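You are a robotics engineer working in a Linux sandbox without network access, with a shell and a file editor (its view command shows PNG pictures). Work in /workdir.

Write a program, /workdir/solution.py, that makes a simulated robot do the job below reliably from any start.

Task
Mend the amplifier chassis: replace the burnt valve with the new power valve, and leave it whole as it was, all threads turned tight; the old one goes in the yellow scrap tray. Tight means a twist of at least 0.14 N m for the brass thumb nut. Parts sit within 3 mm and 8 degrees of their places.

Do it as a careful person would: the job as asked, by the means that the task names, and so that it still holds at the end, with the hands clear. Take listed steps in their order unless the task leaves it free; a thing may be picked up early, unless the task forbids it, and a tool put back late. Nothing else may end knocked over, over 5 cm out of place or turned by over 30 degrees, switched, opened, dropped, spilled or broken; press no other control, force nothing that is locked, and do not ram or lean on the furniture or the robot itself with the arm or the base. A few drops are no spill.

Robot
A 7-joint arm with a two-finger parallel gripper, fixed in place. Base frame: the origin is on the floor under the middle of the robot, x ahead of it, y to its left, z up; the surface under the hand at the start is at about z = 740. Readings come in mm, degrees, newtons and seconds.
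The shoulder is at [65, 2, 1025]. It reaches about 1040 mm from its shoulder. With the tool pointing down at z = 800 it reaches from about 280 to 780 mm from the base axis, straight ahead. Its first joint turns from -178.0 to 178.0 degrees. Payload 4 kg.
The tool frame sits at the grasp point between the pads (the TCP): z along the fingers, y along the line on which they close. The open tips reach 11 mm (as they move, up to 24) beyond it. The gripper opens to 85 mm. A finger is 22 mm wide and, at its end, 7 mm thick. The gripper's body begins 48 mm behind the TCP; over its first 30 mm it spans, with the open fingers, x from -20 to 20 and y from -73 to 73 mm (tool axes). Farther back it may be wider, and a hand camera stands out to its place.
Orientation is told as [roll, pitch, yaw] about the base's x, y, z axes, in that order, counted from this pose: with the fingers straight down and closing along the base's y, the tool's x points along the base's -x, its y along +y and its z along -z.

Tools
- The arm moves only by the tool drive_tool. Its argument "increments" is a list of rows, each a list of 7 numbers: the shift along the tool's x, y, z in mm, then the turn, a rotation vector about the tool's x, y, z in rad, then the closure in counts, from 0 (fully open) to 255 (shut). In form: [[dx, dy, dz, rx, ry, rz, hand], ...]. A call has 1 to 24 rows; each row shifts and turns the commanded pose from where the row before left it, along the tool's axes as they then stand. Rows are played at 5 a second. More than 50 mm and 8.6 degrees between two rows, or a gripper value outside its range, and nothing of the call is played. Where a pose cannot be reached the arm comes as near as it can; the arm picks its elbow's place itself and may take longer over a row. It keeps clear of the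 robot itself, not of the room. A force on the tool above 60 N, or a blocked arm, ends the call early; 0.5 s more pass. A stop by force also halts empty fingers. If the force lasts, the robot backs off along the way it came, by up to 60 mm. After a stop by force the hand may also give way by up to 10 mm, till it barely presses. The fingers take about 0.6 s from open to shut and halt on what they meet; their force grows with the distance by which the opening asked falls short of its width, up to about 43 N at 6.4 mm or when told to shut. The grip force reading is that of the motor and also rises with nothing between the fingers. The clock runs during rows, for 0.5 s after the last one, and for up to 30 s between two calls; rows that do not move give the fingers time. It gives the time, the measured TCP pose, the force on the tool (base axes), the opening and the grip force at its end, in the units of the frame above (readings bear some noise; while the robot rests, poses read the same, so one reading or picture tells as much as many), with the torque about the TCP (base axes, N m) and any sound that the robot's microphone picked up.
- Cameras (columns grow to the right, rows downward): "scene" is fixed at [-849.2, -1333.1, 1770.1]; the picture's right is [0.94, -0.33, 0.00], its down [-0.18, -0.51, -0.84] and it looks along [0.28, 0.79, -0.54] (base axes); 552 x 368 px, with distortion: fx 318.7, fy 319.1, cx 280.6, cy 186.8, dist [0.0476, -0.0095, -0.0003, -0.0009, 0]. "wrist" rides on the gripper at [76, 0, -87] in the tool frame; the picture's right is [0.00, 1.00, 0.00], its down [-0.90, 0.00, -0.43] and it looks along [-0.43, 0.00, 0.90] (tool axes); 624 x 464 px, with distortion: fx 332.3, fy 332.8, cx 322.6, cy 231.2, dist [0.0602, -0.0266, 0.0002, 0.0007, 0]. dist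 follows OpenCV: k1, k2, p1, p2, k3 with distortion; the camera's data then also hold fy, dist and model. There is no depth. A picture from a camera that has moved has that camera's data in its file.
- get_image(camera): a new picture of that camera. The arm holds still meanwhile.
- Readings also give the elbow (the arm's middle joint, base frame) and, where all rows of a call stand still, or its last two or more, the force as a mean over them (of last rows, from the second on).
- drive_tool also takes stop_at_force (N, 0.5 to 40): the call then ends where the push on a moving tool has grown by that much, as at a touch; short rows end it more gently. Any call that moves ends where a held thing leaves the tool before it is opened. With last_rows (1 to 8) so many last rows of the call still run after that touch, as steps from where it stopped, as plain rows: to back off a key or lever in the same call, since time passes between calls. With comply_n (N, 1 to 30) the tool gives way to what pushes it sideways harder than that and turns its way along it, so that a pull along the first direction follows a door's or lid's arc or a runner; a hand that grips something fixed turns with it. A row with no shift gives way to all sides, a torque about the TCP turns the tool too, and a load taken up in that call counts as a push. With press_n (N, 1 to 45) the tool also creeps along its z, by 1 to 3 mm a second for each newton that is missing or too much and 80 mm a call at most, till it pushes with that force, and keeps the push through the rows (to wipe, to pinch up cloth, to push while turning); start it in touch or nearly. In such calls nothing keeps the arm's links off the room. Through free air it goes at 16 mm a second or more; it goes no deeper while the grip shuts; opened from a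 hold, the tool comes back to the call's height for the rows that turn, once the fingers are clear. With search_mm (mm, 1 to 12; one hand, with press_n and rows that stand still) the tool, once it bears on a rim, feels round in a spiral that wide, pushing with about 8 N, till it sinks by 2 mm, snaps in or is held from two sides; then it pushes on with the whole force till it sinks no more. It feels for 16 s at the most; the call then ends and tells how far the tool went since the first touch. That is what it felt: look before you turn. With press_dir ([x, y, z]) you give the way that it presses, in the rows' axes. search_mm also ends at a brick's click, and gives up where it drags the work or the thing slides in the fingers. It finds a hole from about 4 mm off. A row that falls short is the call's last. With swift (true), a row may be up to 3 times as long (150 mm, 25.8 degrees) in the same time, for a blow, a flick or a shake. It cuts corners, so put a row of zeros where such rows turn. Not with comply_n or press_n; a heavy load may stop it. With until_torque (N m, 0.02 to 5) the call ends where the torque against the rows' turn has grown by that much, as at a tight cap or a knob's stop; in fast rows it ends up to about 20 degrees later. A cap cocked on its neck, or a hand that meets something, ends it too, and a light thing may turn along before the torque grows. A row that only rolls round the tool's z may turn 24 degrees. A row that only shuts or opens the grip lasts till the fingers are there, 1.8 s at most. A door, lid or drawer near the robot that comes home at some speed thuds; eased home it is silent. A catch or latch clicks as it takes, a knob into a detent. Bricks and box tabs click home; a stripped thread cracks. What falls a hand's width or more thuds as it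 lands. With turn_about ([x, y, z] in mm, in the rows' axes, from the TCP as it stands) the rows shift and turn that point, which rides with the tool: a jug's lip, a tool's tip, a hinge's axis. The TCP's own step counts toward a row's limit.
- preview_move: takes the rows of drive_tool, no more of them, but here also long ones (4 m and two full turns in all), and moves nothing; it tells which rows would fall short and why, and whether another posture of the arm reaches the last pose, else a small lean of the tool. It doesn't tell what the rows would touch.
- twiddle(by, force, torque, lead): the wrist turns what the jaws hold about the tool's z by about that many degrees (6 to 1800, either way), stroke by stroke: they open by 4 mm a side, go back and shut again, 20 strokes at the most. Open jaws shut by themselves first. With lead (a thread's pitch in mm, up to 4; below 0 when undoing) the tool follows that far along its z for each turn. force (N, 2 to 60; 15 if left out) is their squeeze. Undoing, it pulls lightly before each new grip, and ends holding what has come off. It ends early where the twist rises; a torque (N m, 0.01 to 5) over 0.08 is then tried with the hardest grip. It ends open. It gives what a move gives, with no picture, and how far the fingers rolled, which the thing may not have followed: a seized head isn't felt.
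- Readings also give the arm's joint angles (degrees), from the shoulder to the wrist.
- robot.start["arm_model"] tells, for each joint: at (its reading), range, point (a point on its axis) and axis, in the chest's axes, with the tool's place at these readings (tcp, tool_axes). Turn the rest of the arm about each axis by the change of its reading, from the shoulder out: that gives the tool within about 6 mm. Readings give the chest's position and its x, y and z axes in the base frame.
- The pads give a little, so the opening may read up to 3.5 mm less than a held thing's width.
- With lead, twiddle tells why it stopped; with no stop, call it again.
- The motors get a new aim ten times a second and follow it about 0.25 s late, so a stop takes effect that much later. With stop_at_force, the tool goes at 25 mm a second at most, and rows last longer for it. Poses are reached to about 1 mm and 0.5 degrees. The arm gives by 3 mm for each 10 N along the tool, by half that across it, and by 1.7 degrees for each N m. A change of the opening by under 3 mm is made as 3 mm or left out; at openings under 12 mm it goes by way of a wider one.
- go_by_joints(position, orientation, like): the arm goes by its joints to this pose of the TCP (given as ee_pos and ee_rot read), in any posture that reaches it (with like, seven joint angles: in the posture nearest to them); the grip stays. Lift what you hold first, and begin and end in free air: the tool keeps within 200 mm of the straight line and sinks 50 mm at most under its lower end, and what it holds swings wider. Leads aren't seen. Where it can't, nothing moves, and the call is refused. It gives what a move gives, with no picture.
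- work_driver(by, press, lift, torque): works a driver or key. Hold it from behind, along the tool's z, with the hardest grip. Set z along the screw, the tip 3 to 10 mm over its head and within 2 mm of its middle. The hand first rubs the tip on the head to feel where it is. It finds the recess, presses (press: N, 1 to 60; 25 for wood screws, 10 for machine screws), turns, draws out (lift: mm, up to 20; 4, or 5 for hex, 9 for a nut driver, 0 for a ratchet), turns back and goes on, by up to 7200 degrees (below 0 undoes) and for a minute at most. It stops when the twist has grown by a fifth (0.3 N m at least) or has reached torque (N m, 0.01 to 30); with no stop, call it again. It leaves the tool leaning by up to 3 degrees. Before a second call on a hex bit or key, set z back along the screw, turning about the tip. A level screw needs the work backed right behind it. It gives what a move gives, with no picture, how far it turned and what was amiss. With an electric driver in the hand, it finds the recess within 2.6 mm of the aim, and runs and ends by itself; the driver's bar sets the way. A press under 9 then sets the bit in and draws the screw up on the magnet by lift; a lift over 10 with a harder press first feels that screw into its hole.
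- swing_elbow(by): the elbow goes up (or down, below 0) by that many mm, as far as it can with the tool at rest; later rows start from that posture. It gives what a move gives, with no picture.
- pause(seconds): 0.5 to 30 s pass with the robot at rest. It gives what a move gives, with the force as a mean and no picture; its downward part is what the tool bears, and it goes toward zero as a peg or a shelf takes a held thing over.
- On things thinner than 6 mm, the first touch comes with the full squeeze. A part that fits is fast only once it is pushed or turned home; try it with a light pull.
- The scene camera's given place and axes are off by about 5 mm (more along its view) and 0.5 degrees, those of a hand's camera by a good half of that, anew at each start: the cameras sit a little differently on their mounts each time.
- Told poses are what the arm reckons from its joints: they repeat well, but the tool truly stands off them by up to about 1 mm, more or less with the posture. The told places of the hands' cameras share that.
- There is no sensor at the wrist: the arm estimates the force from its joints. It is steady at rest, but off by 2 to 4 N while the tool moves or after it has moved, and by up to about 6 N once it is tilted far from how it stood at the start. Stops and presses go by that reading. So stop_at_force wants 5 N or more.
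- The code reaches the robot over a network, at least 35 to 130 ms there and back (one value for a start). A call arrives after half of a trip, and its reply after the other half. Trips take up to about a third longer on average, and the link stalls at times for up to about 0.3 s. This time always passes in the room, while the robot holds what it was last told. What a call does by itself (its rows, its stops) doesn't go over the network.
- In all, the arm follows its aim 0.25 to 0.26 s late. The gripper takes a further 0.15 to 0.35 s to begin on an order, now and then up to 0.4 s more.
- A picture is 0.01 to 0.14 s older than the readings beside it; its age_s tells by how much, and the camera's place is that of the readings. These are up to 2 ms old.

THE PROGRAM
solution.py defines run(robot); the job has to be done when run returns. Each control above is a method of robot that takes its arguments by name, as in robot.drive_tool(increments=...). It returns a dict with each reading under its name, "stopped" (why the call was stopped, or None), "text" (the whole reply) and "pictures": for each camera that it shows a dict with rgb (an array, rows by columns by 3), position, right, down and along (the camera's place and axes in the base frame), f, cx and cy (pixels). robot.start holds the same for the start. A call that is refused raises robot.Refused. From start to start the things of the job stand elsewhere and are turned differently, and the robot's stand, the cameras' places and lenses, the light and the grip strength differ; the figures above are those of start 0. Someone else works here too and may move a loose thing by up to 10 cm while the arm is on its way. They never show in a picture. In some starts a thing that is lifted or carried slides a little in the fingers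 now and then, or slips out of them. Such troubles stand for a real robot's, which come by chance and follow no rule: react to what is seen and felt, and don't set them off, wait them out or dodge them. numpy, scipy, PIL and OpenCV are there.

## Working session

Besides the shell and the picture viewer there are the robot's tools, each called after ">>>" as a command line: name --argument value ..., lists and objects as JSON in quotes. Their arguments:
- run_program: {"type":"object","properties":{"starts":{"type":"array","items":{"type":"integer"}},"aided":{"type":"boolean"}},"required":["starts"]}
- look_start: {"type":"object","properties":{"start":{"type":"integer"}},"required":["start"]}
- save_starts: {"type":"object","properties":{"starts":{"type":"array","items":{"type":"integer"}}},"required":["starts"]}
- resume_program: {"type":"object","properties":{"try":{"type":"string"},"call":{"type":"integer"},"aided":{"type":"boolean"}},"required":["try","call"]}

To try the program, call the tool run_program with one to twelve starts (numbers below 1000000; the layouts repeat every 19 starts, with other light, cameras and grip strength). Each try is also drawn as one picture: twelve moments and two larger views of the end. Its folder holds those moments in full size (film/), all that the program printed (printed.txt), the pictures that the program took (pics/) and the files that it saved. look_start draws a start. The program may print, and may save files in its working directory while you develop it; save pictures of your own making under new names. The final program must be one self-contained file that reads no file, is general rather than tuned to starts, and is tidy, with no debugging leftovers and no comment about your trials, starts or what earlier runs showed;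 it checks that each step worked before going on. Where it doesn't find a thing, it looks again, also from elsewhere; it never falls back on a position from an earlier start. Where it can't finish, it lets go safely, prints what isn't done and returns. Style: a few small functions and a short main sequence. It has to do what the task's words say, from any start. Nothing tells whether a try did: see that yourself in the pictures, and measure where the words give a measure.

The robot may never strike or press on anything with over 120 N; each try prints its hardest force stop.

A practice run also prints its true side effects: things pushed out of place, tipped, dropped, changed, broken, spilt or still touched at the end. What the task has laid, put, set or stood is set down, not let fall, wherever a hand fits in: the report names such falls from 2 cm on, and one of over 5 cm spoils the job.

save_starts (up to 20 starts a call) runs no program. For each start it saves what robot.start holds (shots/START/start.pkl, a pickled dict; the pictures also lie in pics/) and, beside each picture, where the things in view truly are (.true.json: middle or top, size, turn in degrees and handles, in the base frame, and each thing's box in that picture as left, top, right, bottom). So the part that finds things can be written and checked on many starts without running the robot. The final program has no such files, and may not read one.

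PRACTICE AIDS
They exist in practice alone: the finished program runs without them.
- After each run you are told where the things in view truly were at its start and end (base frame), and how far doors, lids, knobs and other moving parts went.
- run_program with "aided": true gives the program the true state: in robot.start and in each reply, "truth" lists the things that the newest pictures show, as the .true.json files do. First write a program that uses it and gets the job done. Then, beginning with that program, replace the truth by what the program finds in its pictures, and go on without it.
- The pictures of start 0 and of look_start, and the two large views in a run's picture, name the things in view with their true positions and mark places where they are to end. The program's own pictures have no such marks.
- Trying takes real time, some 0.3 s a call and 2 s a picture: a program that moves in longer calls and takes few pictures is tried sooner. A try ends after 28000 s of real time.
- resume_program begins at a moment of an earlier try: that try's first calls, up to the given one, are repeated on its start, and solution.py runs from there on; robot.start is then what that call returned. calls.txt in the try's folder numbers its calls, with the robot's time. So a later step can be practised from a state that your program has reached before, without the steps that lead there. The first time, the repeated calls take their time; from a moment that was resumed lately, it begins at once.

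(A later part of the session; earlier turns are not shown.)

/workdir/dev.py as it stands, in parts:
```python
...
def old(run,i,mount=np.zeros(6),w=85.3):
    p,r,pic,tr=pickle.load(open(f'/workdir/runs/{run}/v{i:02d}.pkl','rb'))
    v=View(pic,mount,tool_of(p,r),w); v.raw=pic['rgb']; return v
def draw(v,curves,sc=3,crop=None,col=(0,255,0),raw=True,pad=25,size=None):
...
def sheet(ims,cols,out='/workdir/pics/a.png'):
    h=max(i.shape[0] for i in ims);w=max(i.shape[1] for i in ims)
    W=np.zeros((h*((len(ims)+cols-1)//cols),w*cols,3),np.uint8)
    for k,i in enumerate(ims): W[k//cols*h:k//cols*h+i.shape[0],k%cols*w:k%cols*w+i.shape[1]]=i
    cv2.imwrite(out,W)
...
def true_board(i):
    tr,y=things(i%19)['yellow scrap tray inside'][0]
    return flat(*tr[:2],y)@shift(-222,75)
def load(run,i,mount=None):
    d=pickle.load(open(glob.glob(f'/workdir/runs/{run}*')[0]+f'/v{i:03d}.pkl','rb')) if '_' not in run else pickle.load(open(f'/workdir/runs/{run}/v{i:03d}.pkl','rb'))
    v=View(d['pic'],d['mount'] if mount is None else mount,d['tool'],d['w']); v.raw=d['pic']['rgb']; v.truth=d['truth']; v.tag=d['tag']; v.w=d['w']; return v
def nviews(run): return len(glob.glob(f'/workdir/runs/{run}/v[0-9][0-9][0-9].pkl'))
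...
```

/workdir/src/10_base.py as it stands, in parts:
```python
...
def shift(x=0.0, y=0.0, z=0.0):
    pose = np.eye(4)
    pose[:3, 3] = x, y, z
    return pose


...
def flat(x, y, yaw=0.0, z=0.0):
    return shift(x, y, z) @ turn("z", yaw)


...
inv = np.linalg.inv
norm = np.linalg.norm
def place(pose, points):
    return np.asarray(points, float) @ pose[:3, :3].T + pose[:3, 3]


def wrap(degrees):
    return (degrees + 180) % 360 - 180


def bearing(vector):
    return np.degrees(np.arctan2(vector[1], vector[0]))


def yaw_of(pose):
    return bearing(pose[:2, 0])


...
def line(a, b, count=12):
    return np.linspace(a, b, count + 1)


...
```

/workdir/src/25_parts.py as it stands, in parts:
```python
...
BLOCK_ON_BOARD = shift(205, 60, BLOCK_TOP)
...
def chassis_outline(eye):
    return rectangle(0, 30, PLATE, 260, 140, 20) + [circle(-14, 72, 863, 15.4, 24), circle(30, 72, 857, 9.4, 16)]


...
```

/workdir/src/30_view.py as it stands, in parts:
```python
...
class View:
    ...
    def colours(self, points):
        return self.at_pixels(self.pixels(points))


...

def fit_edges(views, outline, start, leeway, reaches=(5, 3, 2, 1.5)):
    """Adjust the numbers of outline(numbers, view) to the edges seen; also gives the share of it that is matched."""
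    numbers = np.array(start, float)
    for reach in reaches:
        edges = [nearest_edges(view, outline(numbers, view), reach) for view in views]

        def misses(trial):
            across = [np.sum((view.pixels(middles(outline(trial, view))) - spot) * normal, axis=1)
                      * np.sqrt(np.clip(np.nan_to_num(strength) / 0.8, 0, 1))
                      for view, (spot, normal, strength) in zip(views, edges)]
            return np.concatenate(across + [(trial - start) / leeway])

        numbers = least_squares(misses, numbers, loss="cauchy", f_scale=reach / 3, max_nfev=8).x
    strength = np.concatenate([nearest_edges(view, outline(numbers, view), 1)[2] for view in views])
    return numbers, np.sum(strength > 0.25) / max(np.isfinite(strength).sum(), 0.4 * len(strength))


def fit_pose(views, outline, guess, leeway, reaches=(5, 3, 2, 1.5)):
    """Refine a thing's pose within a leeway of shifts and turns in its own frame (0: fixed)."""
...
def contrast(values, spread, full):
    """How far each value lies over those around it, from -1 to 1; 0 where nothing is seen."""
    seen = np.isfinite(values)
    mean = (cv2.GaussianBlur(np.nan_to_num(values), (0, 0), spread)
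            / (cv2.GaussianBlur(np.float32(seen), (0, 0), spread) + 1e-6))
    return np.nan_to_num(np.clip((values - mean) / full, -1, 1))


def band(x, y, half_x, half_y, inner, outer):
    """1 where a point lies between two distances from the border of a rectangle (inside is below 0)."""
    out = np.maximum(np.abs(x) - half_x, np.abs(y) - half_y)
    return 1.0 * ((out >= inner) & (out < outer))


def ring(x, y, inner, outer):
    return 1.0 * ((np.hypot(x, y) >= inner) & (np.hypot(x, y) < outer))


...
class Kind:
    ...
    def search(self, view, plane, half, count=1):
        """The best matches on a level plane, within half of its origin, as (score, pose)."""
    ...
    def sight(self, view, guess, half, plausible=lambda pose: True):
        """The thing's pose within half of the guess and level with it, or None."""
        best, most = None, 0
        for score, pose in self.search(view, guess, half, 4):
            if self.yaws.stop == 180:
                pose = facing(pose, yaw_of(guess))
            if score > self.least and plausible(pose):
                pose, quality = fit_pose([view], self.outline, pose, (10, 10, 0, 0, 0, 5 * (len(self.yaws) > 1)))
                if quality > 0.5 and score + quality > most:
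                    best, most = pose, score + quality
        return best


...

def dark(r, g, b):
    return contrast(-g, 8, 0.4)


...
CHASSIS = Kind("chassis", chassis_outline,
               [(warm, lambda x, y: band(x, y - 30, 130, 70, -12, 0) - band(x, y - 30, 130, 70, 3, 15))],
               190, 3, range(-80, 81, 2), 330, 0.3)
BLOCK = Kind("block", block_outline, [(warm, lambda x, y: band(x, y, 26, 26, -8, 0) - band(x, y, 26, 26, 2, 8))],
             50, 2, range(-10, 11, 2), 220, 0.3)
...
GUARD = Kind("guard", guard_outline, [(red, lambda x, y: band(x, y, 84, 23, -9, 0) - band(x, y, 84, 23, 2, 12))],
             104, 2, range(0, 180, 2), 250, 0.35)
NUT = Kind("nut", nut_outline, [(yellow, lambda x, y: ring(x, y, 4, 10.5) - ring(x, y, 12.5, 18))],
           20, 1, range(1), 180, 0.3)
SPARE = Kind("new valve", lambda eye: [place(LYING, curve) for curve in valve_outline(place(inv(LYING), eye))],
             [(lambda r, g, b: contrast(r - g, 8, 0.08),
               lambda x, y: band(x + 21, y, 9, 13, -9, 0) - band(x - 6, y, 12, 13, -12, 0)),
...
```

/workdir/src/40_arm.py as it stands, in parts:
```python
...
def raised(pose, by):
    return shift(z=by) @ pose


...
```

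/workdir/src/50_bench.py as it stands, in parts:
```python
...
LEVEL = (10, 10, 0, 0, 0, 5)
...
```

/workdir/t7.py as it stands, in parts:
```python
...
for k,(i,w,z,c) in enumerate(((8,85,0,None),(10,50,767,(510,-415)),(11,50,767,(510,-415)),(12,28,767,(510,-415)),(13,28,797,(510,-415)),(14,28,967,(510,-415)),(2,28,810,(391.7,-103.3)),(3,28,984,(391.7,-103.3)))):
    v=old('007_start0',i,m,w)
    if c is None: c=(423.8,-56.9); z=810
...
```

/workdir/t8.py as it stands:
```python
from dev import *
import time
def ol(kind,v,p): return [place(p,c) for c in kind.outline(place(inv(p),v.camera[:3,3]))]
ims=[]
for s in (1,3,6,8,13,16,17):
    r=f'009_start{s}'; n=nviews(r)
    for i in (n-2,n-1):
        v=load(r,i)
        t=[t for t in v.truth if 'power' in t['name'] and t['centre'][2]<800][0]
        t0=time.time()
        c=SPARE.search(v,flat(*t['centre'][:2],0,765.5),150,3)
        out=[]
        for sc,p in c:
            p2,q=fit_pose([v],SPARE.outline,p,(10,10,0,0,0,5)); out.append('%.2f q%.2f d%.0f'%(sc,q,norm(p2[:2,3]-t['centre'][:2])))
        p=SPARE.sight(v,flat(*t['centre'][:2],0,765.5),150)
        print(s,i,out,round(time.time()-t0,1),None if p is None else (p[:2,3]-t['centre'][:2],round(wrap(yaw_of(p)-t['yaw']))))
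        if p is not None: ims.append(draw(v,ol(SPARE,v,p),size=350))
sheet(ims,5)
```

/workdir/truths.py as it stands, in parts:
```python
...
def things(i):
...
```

View /workdir/pics/a.png

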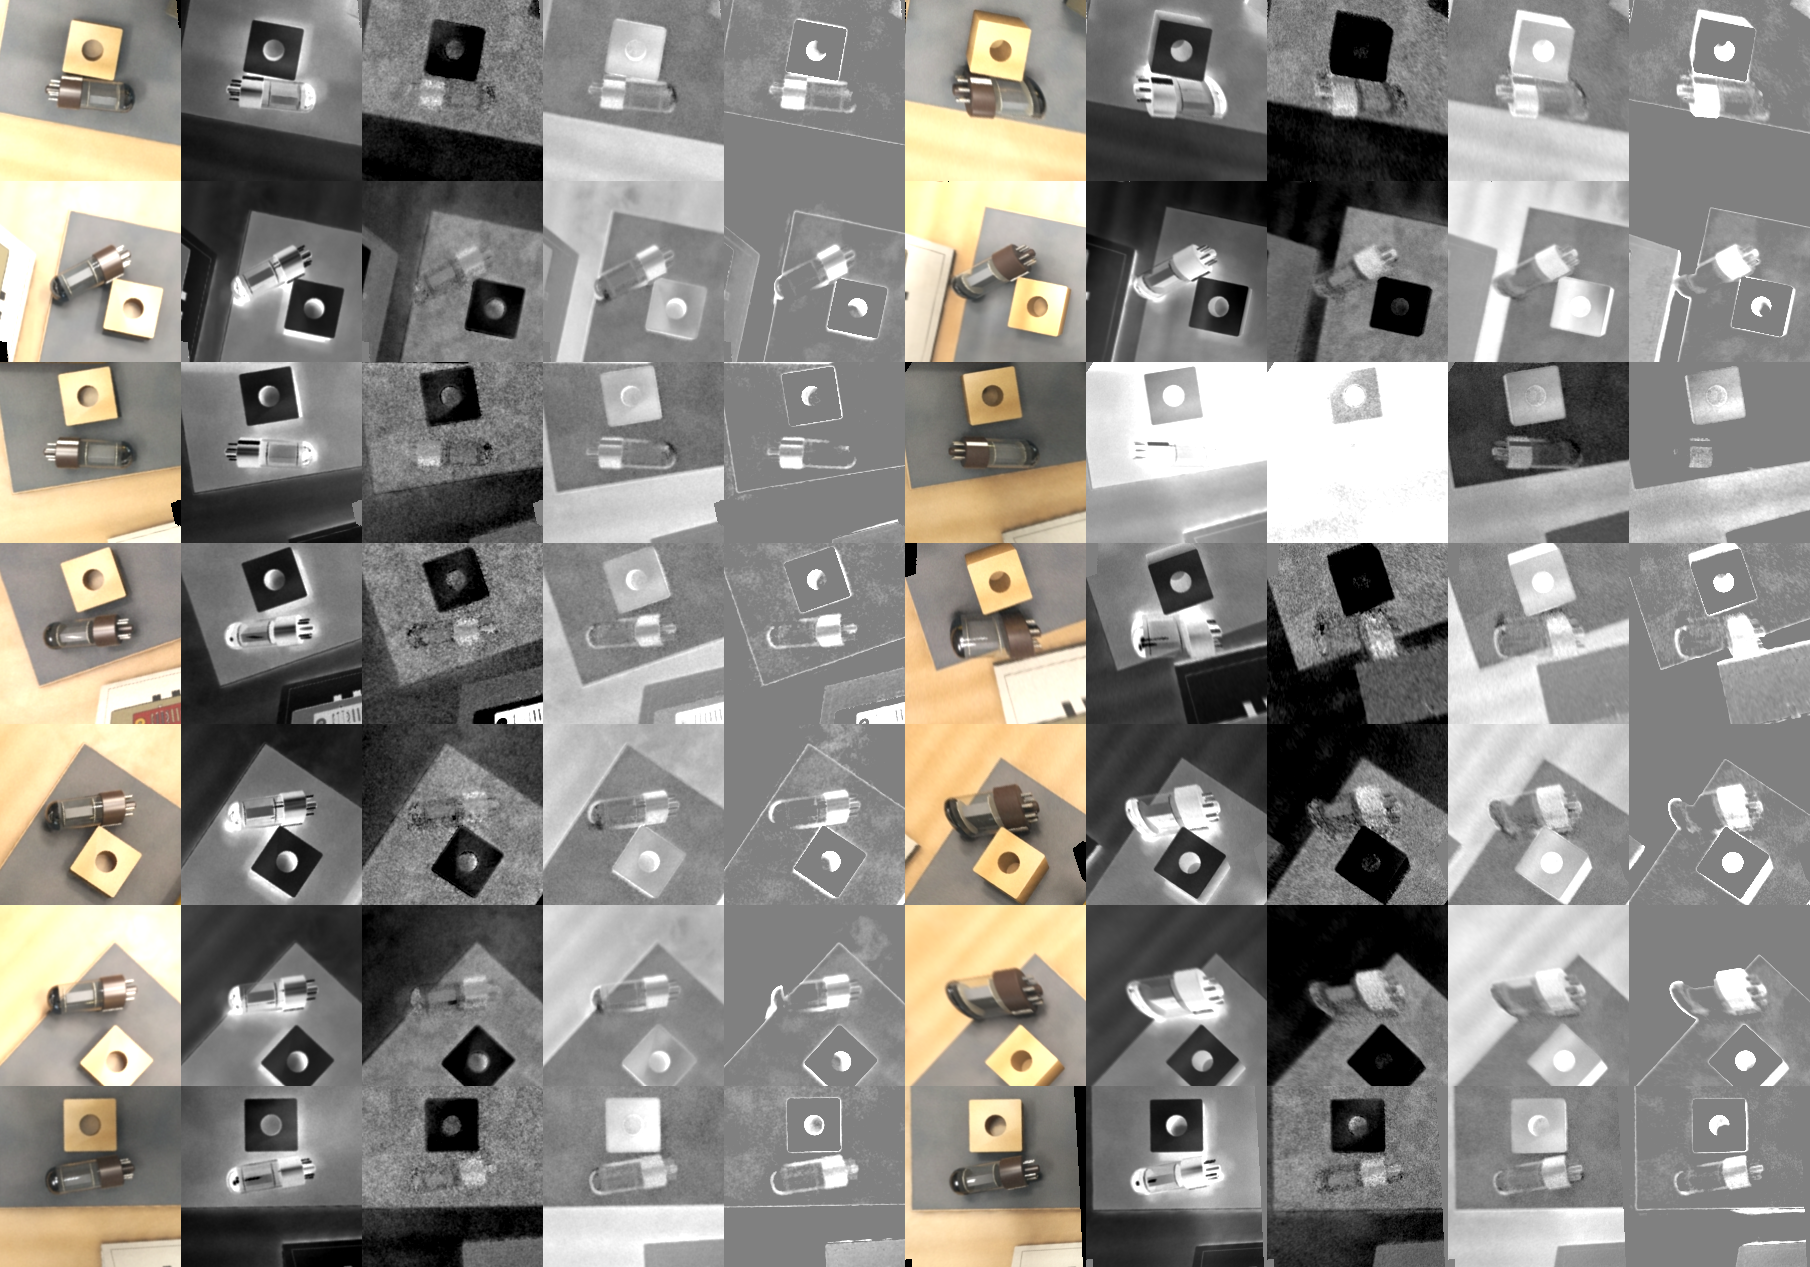

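```bash
cd /workdir && python3 - <<'EOF'
s=open('src/30_view.py').read()
a=s.index('             [(lambda r, g, b: contrast(r - g, 8, 0.08),')
s=s[:a]+'''             [(brown, lambda x, y: band(x + 21, y, 10, 15, -12, 0) - band(x - 10, y, 18, 10, -12, 0)
               - band(x + 21, y, 10, 15, 3, 9) * (np.abs(y) > 15)),
              (dark, lambda x, y: ring(x - 32, y, 0, 13) * (x > 33) - ring(x - 32, y, 17, 24) * (x > 28)
               - band(x - 14, y, 11, 8, -12, 0))],
             60, 1.5, range(0, 360, 4), 220, 0.1)
'''
s=s.replace('''def dark(r, g, b):
    return contrast(-g, 8, 0.4)''','''def brown(r, g, b):
    return np.nan_to_num(np.clip(np.minimum((r - g - 0.1) / 0.05, (r - 2 * g + b + 0.04) / 0.04), -1, 1), nan=-1)


def dark(r, g, b):
    return contrast(-g, 8, 0.7)''')
s=s.replace('''(10, 10, 0, 0, 0, 5 * (len(self.yaws) > 1)))''','''(10, 10, 0, 0, 0, 5 * (len(self.yaws) > 1)), WIDE)''')
s=s.replace('''def fit_edges(views, outline, start, leeway, reaches=(5, 3, 2, 1.5)):''','''WIDE = (8, 5, 3, 2, 1.5)


def fit_edges(views, outline, start, leeway, reaches=(5, 3, 2, 1.5)):''')
open('src/30_view.py','w').write(s)
EOF
sed -i 's/(10,10,0,0,0,5))/(10,10,0,0,0,5),WIDE)/' t8.py; python3 t8.py
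```

```text
1 3 ['0.36 q0.83 d4', '0.31 q0.32 d18', '0.23 q0.33 d18'] 2.9 (array([-1.19,  3.9 ]), 83)
1 4 ['0.43 q0.40 d12', '0.40 q0.58 d8', '0.33 q0.22 d24'] 2.0 (array([-4.51,  6.  ]), 82)
3 9 ['0.45 q0.78 d3', '0.38 q0.48 d33', '0.32 q0.38 d15'] 2.2 (array([2.45, 1.48]), -63)
3 10 ['0.40 q0.30 d24', '0.36 q0.28 d17', '0.28 q0.25 d8'] 2.7 None
6 3 ['0.35 q0.90 d1', '0.29 q0.47 d26', '0.24 q0.35 d168'] 2.8 (array([1.17, 0.46]), 88)
6 4 ['0.44 q0.37 d27', '0.27 q0.67 d1', '0.20 q0.35 d11'] 2.1 (array([ 0.96, -0.33]), 86)
8 3 ['0.41 q0.47 d24', '0.39 q0.75 d3', '0.27 q0.45 d34'] 2.4 (array([ 0.88, -2.8 ]), -84)
8 4 ['0.45 q0.55 d26', '0.37 q0.52 d10', '0.36 q0.57 d2'] 2.0 (array([-22.76,  12.79]), -156)
13 7 ['0.39 q0.88 d4', '0.39 q0.53 d24', '0.33 q0.42 d8'] 1.9 (array([ 0.4 , -3.83]), -82)
13 8 ['0.59 q0.35 d13', '0.53 q0.70 d5', '0.37 q0.47 d8'] 2.2 (array([ 3. , -3.4]), -82)
16 3 ['0.47 q0.80 d1', '0.38 q0.47 d36', '0.35 q0.23 d53'] 2.0 (array([-0.58, -0.28]), -83)
16 4 ['0.50 q0.38 d34', '0.49 q0.37 d7', '0.37 q0.37 d10'] 2.2 None
17 3 ['0.32 q0.37 d30', '0.30 q0.73 d2', '0.20 q0.38 d22'] 1.9 (array([-0.36, -2.05]), -79)
17 4 ['0.41 q0.40 d20', '0.39 q0.45 d3', '0.24 q0.22 d12'] 1.9 None
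```

View /workdir/pics/a.png

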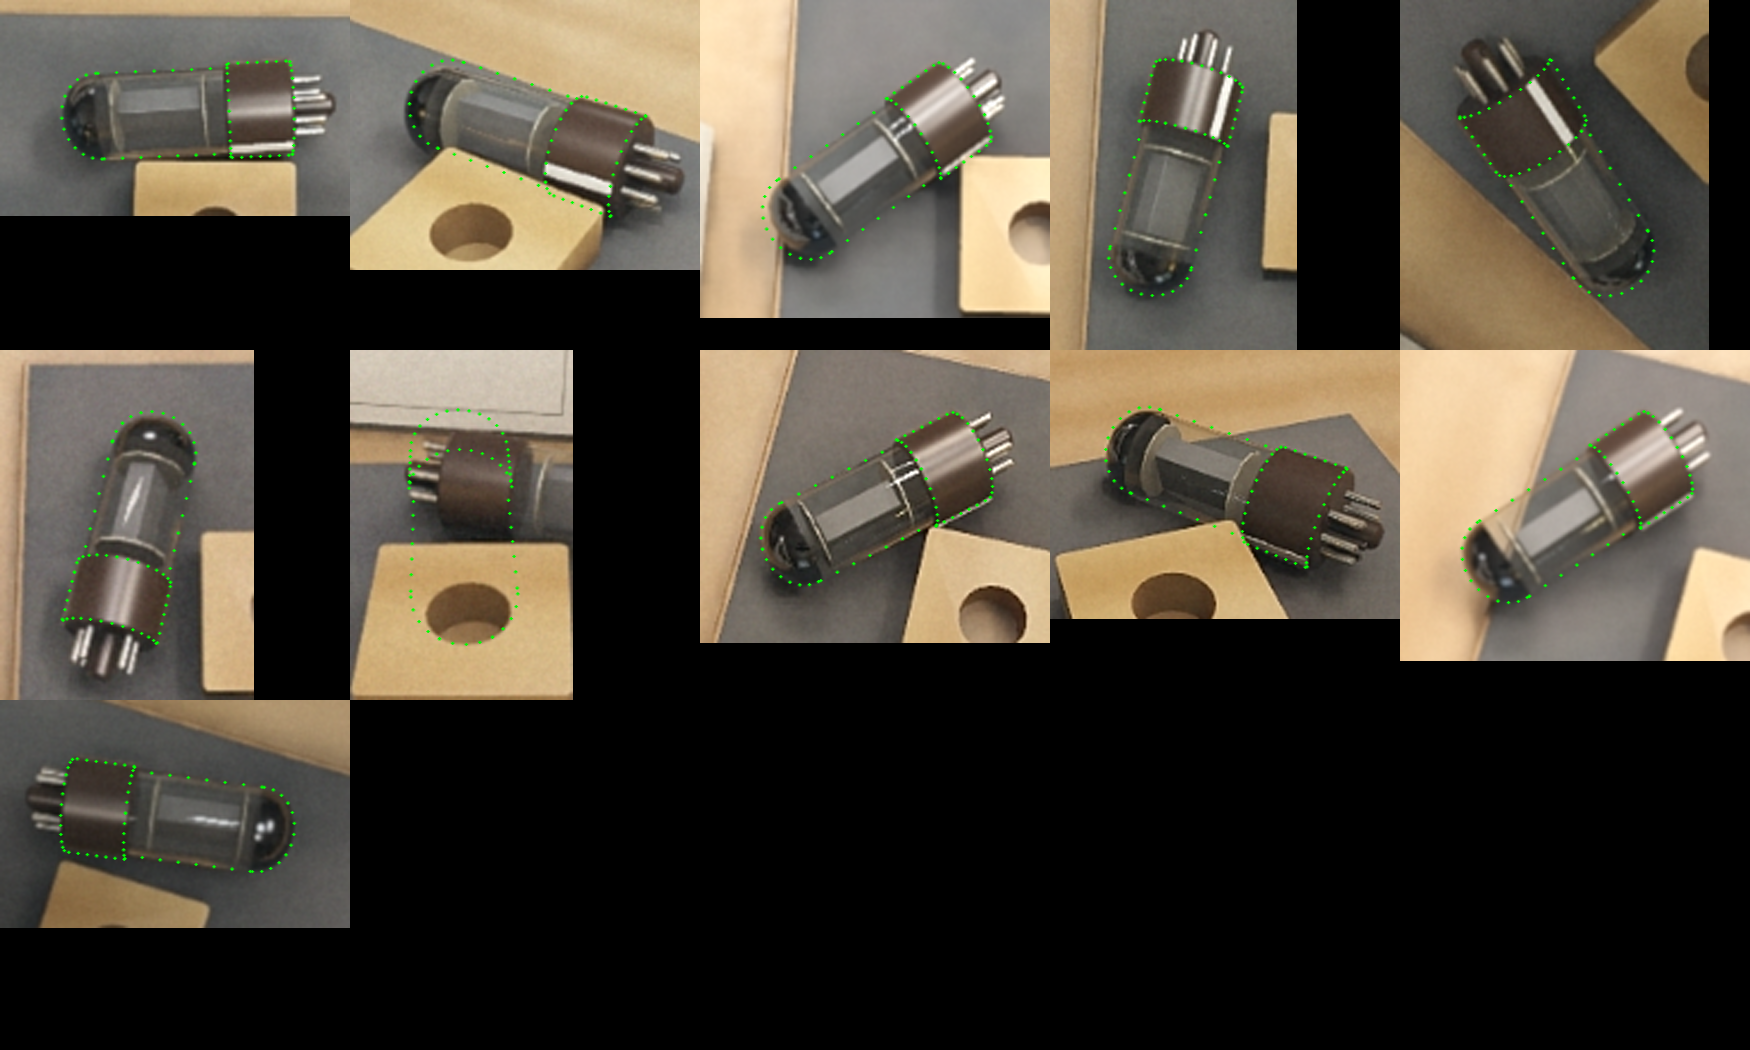

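```bash
cd /workdir && python3 - <<'EOF'
s=open('src/30_view.py').read()
s=s.replace('''    return contrast(-g, 8, 0.7)''','''    disc = cv2.getStructuringElement(cv2.MORPH_ELLIPSE, (21, 21))
    spots = cv2.morphologyEx(cv2.medianBlur(np.nan_to_num(g), 3), cv2.MORPH_BLACKHAT, disc)
    return np.clip(spots / 0.3 - 0.5, 0, 2) * np.nan_to_num(np.clip((0.5 - r + b) / 0.2, 0, 1))''')
open('src/30_view.py','w').write(s)
EOF
python3 t8.py
cat > t10.py <<'EOF'
from dev import *
import time
def ol(kind,v,p): return [place(p,c) for c in kind.outline(place(inv(p),v.camera[:3,3]))]
ims=[]
for s in (1,3,4,6,8,13,16,17):
    r=f'009_start{s}'; n=nviews(r)
    v=load(r,n-3); th=things(s)
    c,y=th['amplifier chassis'][0]
    g=flat(*c[:2],y,0)@shift(0,-22)
    for kind,vv,guess,half in ((GUARD,v,raised(g,893),130),(CHASSIS,v,g@shift(z=805),130),(CHASSIS,load(r,n-4),g@shift(z=805),130),(NUT,v,g@shift(70,0,906),40),(NUT,v,g@shift(-70,0,906),40),(BLOCK,load(r,n-2),true_board(s)@BLOCK_ON_BOARD,40)):
        t0=time.time(); c=kind.search(vv,guess,half,2); p=kind.sight(vv,guess,half)
        q=fit_pose([vv],kind.outline,c[0][1] if p is None else p,LEVEL)[1]
        print(s,kind.name,'%.2f %.2f q%.2f %.1fs'%(c[0][0],c[1][0],q,time.time()-t0),None if p is None else ((inv(guess)@p)[:2,3],round(wrap(yaw_of(p)-yaw_of(guess)),1)))
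        ims.append(draw(vv,ol(kind,vv,c[0][1] if p is None else p),size=320))
sheet(ims,6)
EOF
sed -i 's/rectangle(0, 30, PLATE, 260, 140, 20) + \[circle(-14, 72, 863, 15.4, 24), circle(30, 72, 857, 9.4, 16)\]/rectangle(0, 30, 0, 260, 140, 20) + [circle(-14, 72, 58, 15.4, 24), circle(30, 72, 52, 9.4, 16)]/' src/25_parts.py; python3 t10.py
```

```text
1 3 ['0.68 q0.82 d3', '0.33 q0.40 d17', '0.27 q0.32 d18'] 2.4 (array([-1.03,  2.68]), 81)
1 4 ['0.77 q0.40 d12', '0.41 q0.43 d7', '0.24 q0.27 d28'] 2.0 None
3 9 ['0.63 q0.80 d3', '0.45 q0.50 d34', '0.41 q0.43 d114'] 2.9 (array([2.59, 1.78]), -62)
3 10 ['0.69 q0.67 d2', '0.33 q0.32 d5', '0.31 q0.42 d138'] 2.6 (array([ 1.44, -1.53]), -65)
6 3 ['0.47 q0.90 d1', '0.28 q0.57 d13', '0.24 q0.45 d26'] 2.3 (array([1.08, 0.42]), 87)
6 4 ['0.45 q0.58 d7', '0.29 q0.28 d10', '0.25 q0.25 d154'] 2.4 (array([6.58, 3.01]), 97)
8 3 ['0.68 q0.77 d3', '0.33 q0.35 d22', '0.30 q0.22 d41'] 2.2 (array([ 0.88, -2.85]), -84)
8 4 ['0.70 q0.58 d2', '0.48 q0.40 d141', '0.46 q0.43 d11'] 2.0 (array([ 2.08, -0.01]), -88)
13 7 ['0.63 q0.90 d4', '0.38 q0.47 d9', '0.30 q0.53 d30'] 1.7 (array([ 0.42, -3.84]), -82)
13 8 ['0.79 q0.62 d4', '0.51 q0.35 d5', '0.34 q0.32 d26'] 1.9 (array([ 2.99, -2.82]), -80)
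16 3 ['0.68 q0.85 d1', '0.36 q0.38 d15', '0.26 q0.30 d52'] 1.9 (array([-0.62, -0.3 ]), -83)
16 4 ['0.78 q0.68 d0', '0.34 q0.27 d25', '0.34 q0.43 d11'] 2.0 (array([ 0.13, -0.43]), -81)
17 3 ['0.59 q0.75 d2', '0.29 q0.57 d15', '0.22 q0.32 d17'] 2.0 (array([-0.34, -2.06]), -80)
17 4 ['0.69 q0.75 d2', '0.35 q0.45 d20', '0.23 q0.22 d19'] 2.0 (array([ 0.53, -1.45]), -79)
1 guard 0.78 0.61 q0.53 1.1s (array([-3.11,  2.11]), np.float64(0.4))
1 chassis 0.43 0.36 q0.69 0.8s (array([-3.35,  2.11]), np.float64(0.5))
1 chassis 0.59 0.43 q0.58 0.8s (array([ -3.31, -13.22]), np.float64(0.4))
1 nut 0.96 0.44 q1.00 0.1s (array([-3.17,  2.64]), np.float64(0.0))
1 nut 0.74 0.31 q1.00 0.1s (array([-4.5 ,  1.86]), np.float64(0.0))
1 block 0.92 0.42 q1.00 0.1s (array([-0.25,  4.09]), np.float64(-0.2))
3 guard 0.68 0.56 q0.56 1.0s (array([ 0.33, -1.22]), np.float64(0.4))
3 chassis 0.51 0.40 q0.58 0.9s (array([ 0.92, -2.15]), np.float64(1.5))
3 chassis 0.47 0.44 q0.63 0.8s (array([ 1.35, -1.88]), np.float64(2.4))
3 nut 0.60 0.52 q1.00 0.1s (array([-2.64, -0.28]), np.float64(0.0))
3 nut 0.84 0.50 q1.00 0.1s (array([ 0.11, -0.68]), np.float64(0.0))
3 block 0.92 0.32 q1.00 0.1s (array([-2.04,  0.9 ]), np.float64(0.6))
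4 guard 0.76 0.65 q0.49 1.1s None
4 chassis 0.32 0.30 q0.29 0.7s None
4 chassis 0.40 0.32 q0.31 0.8s None
4 nut 0.60 0.41 q0.97 0.1s (array([0.91, 0.01]), np.float64(0.0))
4 nut 0.85 0.43 q0.97 0.1s (array([-1.9 , -1.67]), np.float64(0.0))
4 block 0.89 0.29 q0.57 0.1s None
6 guard 0.80 0.70 q0.55 1.1s (array([2.03, 0.6 ]), np.float64(0.0))
6 chassis 0.65 0.59 q0.89 0.8s (array([2.12, 0.74]), np.float64(0.1))
6 chassis 0.66 0.53 q0.84 0.8s (array([1.95, 1.26]), np.float64(0.0))
6 nut 0.65 0.42 q1.00 0.1s (array([1.97, 0.8 ]), np.float64(0.0))
6 nut 0.83 0.51 q1.00 0.1s (array([1.62, 0.83]), np.float64(0.0))
6 block 0.12 0.11 q0.00 0.1s None
8 guard 0.78 0.66 q0.64 1.1s (array([ 2.23, -1.87]), np.float64(-0.3))
8 chassis 0.55 0.36 q0.84 1.1s (array([ 1.99, -3.1 ]), np.float64(-0.1))
8 chassis 0.57 0.37 q0.79 1.1s (array([ 3.29, -2.99]), np.float64(0.0))
8 nut 0.76 0.41 q1.00 0.2s (array([ 1.39, -2.15]), np.float64(0.0))
8 nut 0.83 0.45 q0.94 0.2s (array([ 1.83, -1.96]), np.float64(0.0))
8 block 0.96 0.37 q1.00 0.2s (array([ 1.8 , -0.34]), np.float64(-0.2))
13 guard 0.73 0.59 q0.54 1.2s (array([0.96, 1.32]), np.float64(1.4))
13 chassis 0.52 0.35 q0.79 0.8s (array([1.09, 2.2 ]), np.float64(0.3))
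13 chassis 0.53 0.35 q0.83 0.8s (array([0.49, 3.27]), np.float64(0.4))
13 nut 0.60 0.49 q1.00 0.1s (array([3.22, 2.28]), np.float64(0.0))
13 nut 0.92 0.49 q1.00 0.1s (array([1.55, 1.29]), np.float64(0.0))
13 block 0.92 0.29 q1.00 0.1s (array([2.79, 1.99]), np.float64(-0.3))
16 guard 0.70 0.58 q0.49 1.0s None
16 chassis 0.55 0.43 q0.69 0.7s (array([ 1.86, -1.39]), np.float64(0.2))
16 chassis 0.42 0.32 q0.51 0.7s (array([ 3.22, -7.2 ]), np.float64(1.9))
16 nut 0.75 0.42 q1.00 0.1s (array([ 3.81, -1.22]), np.float64(0.0))
16 nut 0.80 0.34 q1.00 0.1s (array([ 2.17, -2.02]), np.float64(0.0))
16 block 0.90 0.30 q1.00 0.1s (array([ 1.28, -0.54]), np.float64(0.5))
17 guard 0.76 0.67 q0.54 1.1s (array([ 0.24, -2.69]), np.float64(-0.7))
17 chassis 0.56 0.40 q0.84 1.0s (array([ 0.41, -2.6 ]), np.float64(-0.6))
17 chassis 0.62 0.38 q0.78 0.9s (array([ 1.27, -1.23]), np.float64(-0.5))
17 nut 0.65 0.43 q1.00 0.1s (array([ 0.6 , -3.42]), np.float64(0.0))
17 nut 0.84 0.47 q1.00 0.1s (array([-0.1 , -2.11]), np.float64(0.0))
17 block 0.99 0.43 q1.00 0.2s (array([ 0.02, -1.63]), np.float64(-0.1))
```

View /workdir/pics/a.png

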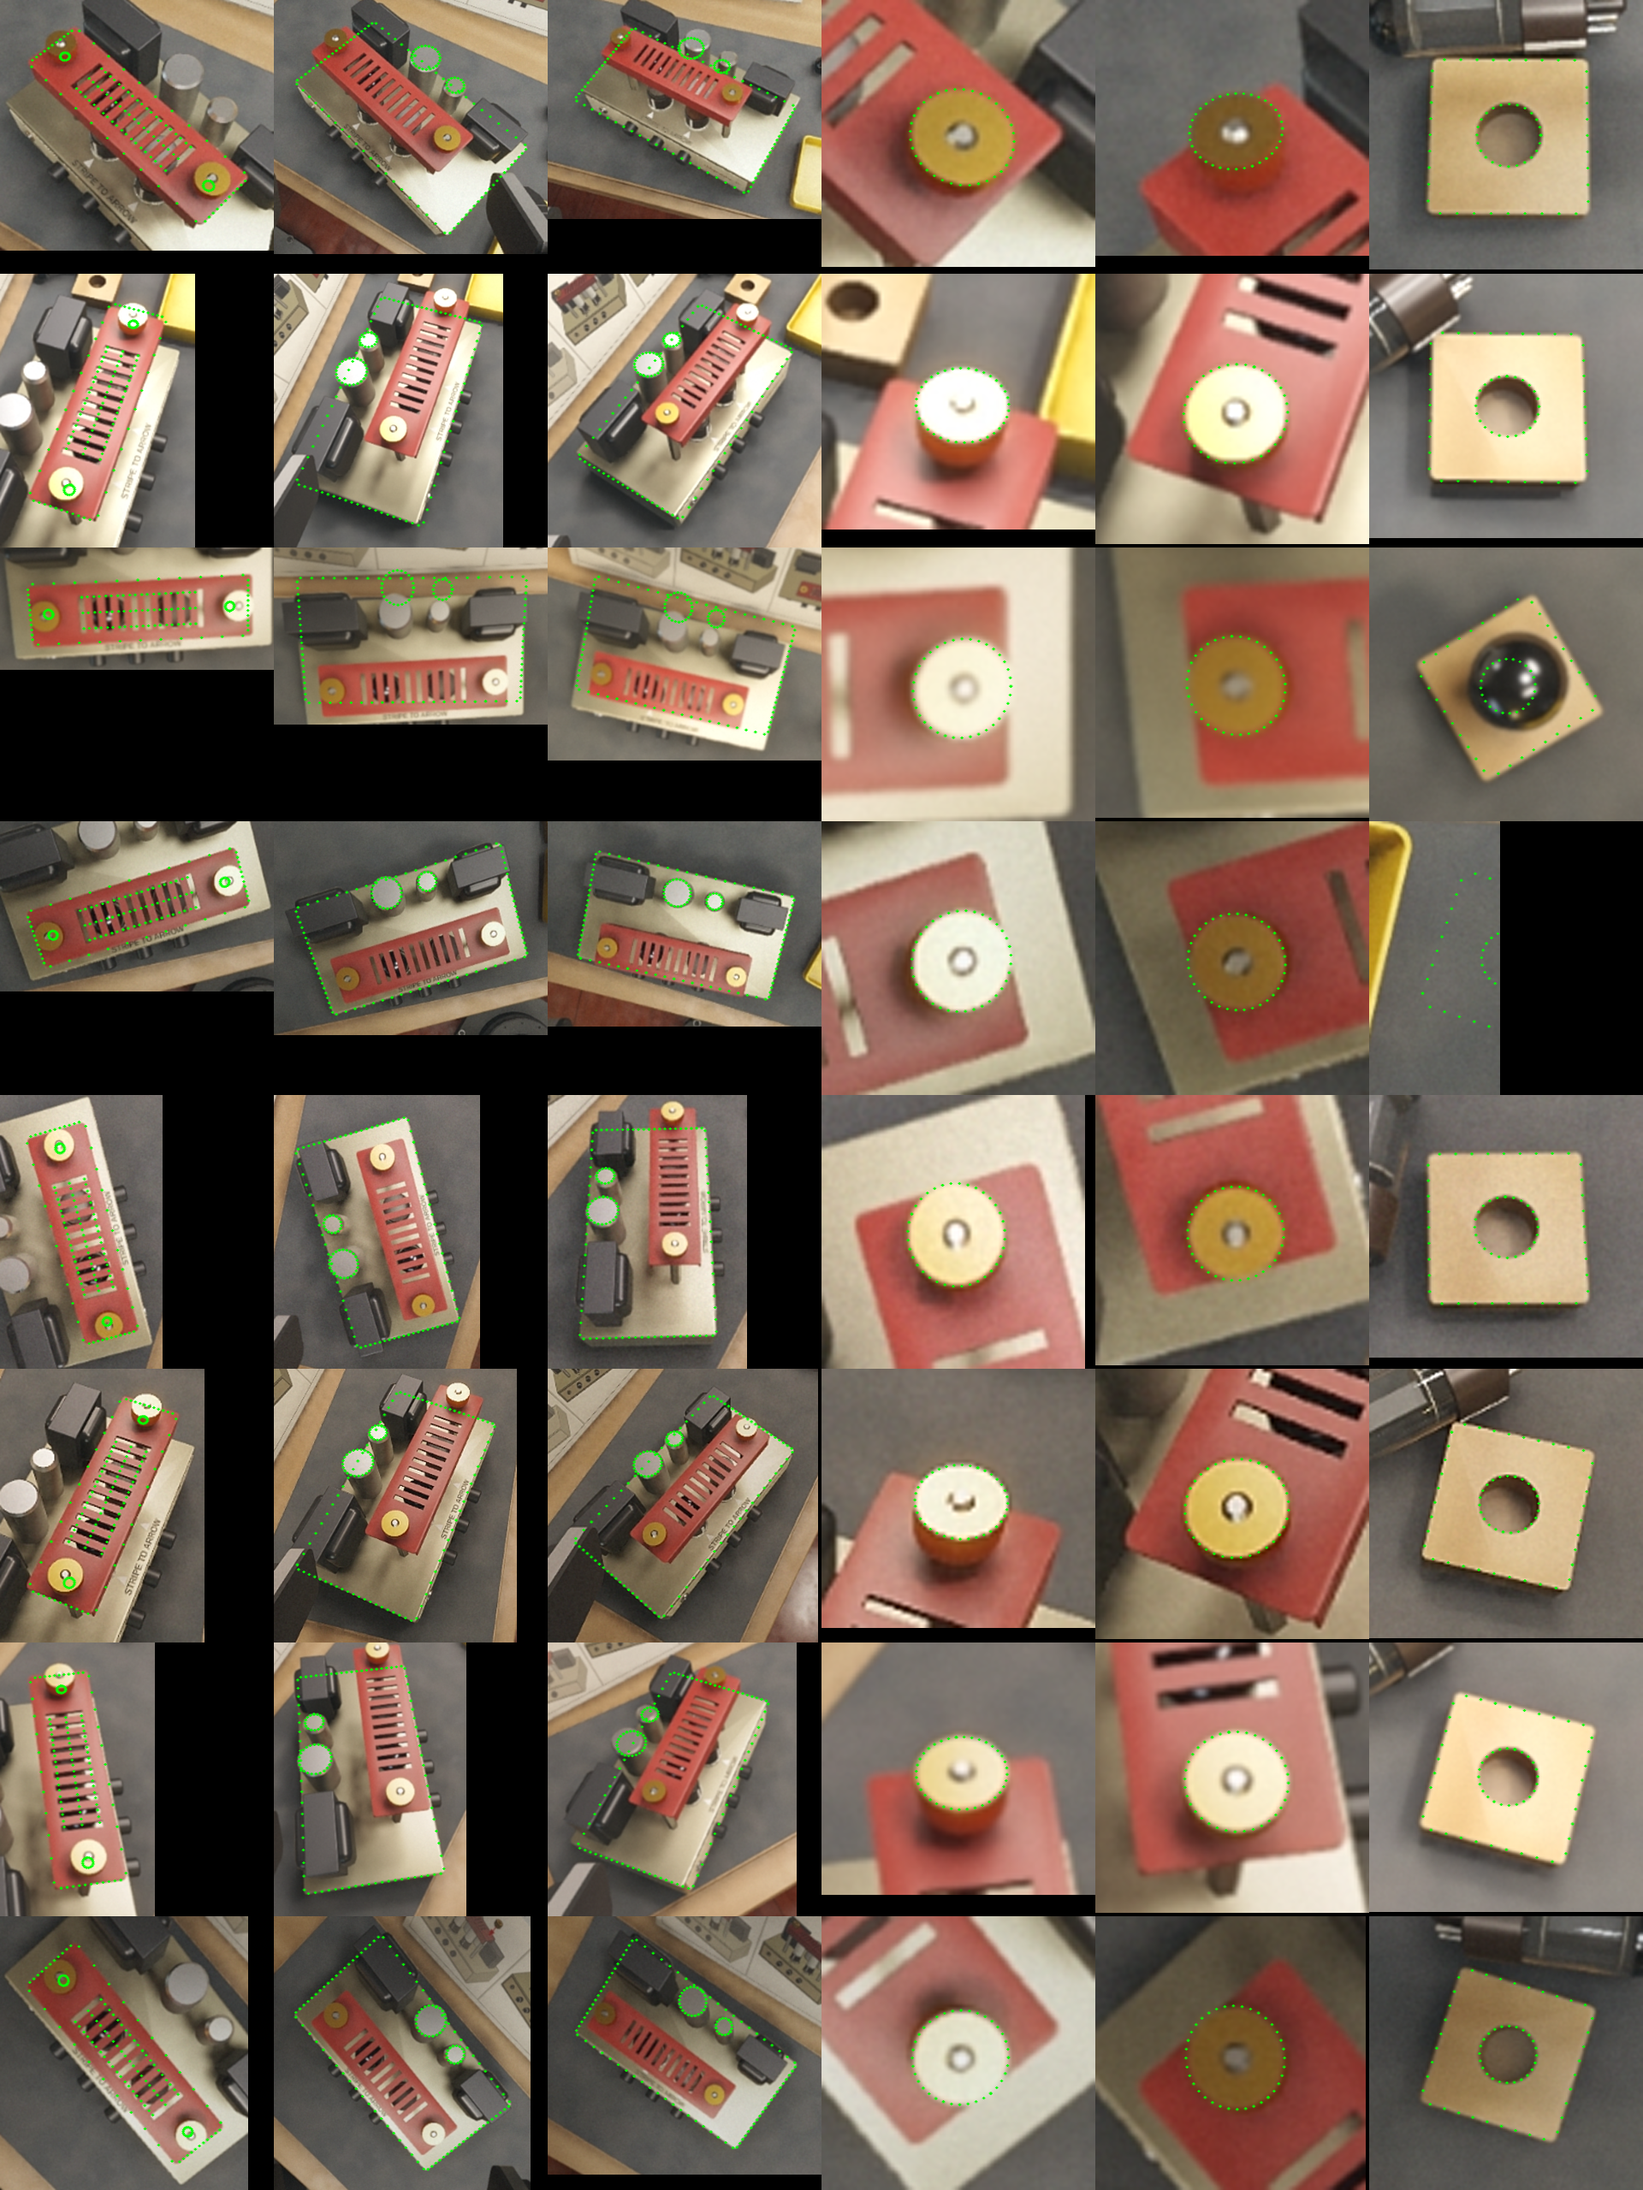

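```bash
cd /workdir && cat > t11.py <<'EOF'
from dev import *
m=np.load('m0.npy'); nuts=m[6:].reshape(2,2); m=m[:6]
ch=flat(*nuts.mean(0),bearing(nuts[0]-nuts[1])); print(ch)
def rect(v,P,hx,hy,sc):
    x,y=np.meshgrid(np.arange(-hx*sc,hx*sc+1)/sc,np.arange(-hy*sc,hy*sc+1)/sc)
    v.rgb=np.float32(v.raw)
    im=np.uint8(np.clip(np.nan_to_num(v.colours(place(P,np.dstack([x,-y,0*x]))))[...,::-1]*1.3,0,255)).copy()
    for k in range(-hx//10*10,hx+1,10): cv2.line(im,((k+hx)*sc,0),((k+hx)*sc,12),(0,255,0)); cv2.putText(im,str(k),((k+hx)*sc-8,24),0,.4,(0,255,0))
    for k in range(-hy//10*10,hy+1,10): cv2.line(im,(0,(hy-k)*sc),(12,(hy-k)*sc),(0,255,0)); cv2.putText(im,str(k),(14,(hy-k)*sc+4),0,.4,(0,255,0))
    return im
ims=[]
v=load('009_start8',nviews('009_start8')-3); c,y=things(8)['amplifier chassis'][0]; g=flat(*c[:2],y,0)@shift(0,-22)
a,b=[NUT.sight(v,g@shift(x,0,906),40)[:2,3] for x in (70,-70)]; print(norm(a-b))
ims.append(rect(v,flat(*(a+b)/2,bearing(a-b),893),95,30,9))
for i in (7,8): ims.append(rect(old('007_start0',i,m),ch@shift(z=810),95,30,9))
ims.append(rect(old('007_start0',7,m),ch@shift(z=908),95,30,9))
sheet(ims,1)
EOF
python3 t11.py
```

```text
[[ -0.57   0.82   0.   408.18]
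 [ -0.82  -0.57   0.   -79.78]
 [  0.     0.     1.     0.  ]
 [  0.     0.     0.     1.  ]]
139.55960256175197
```

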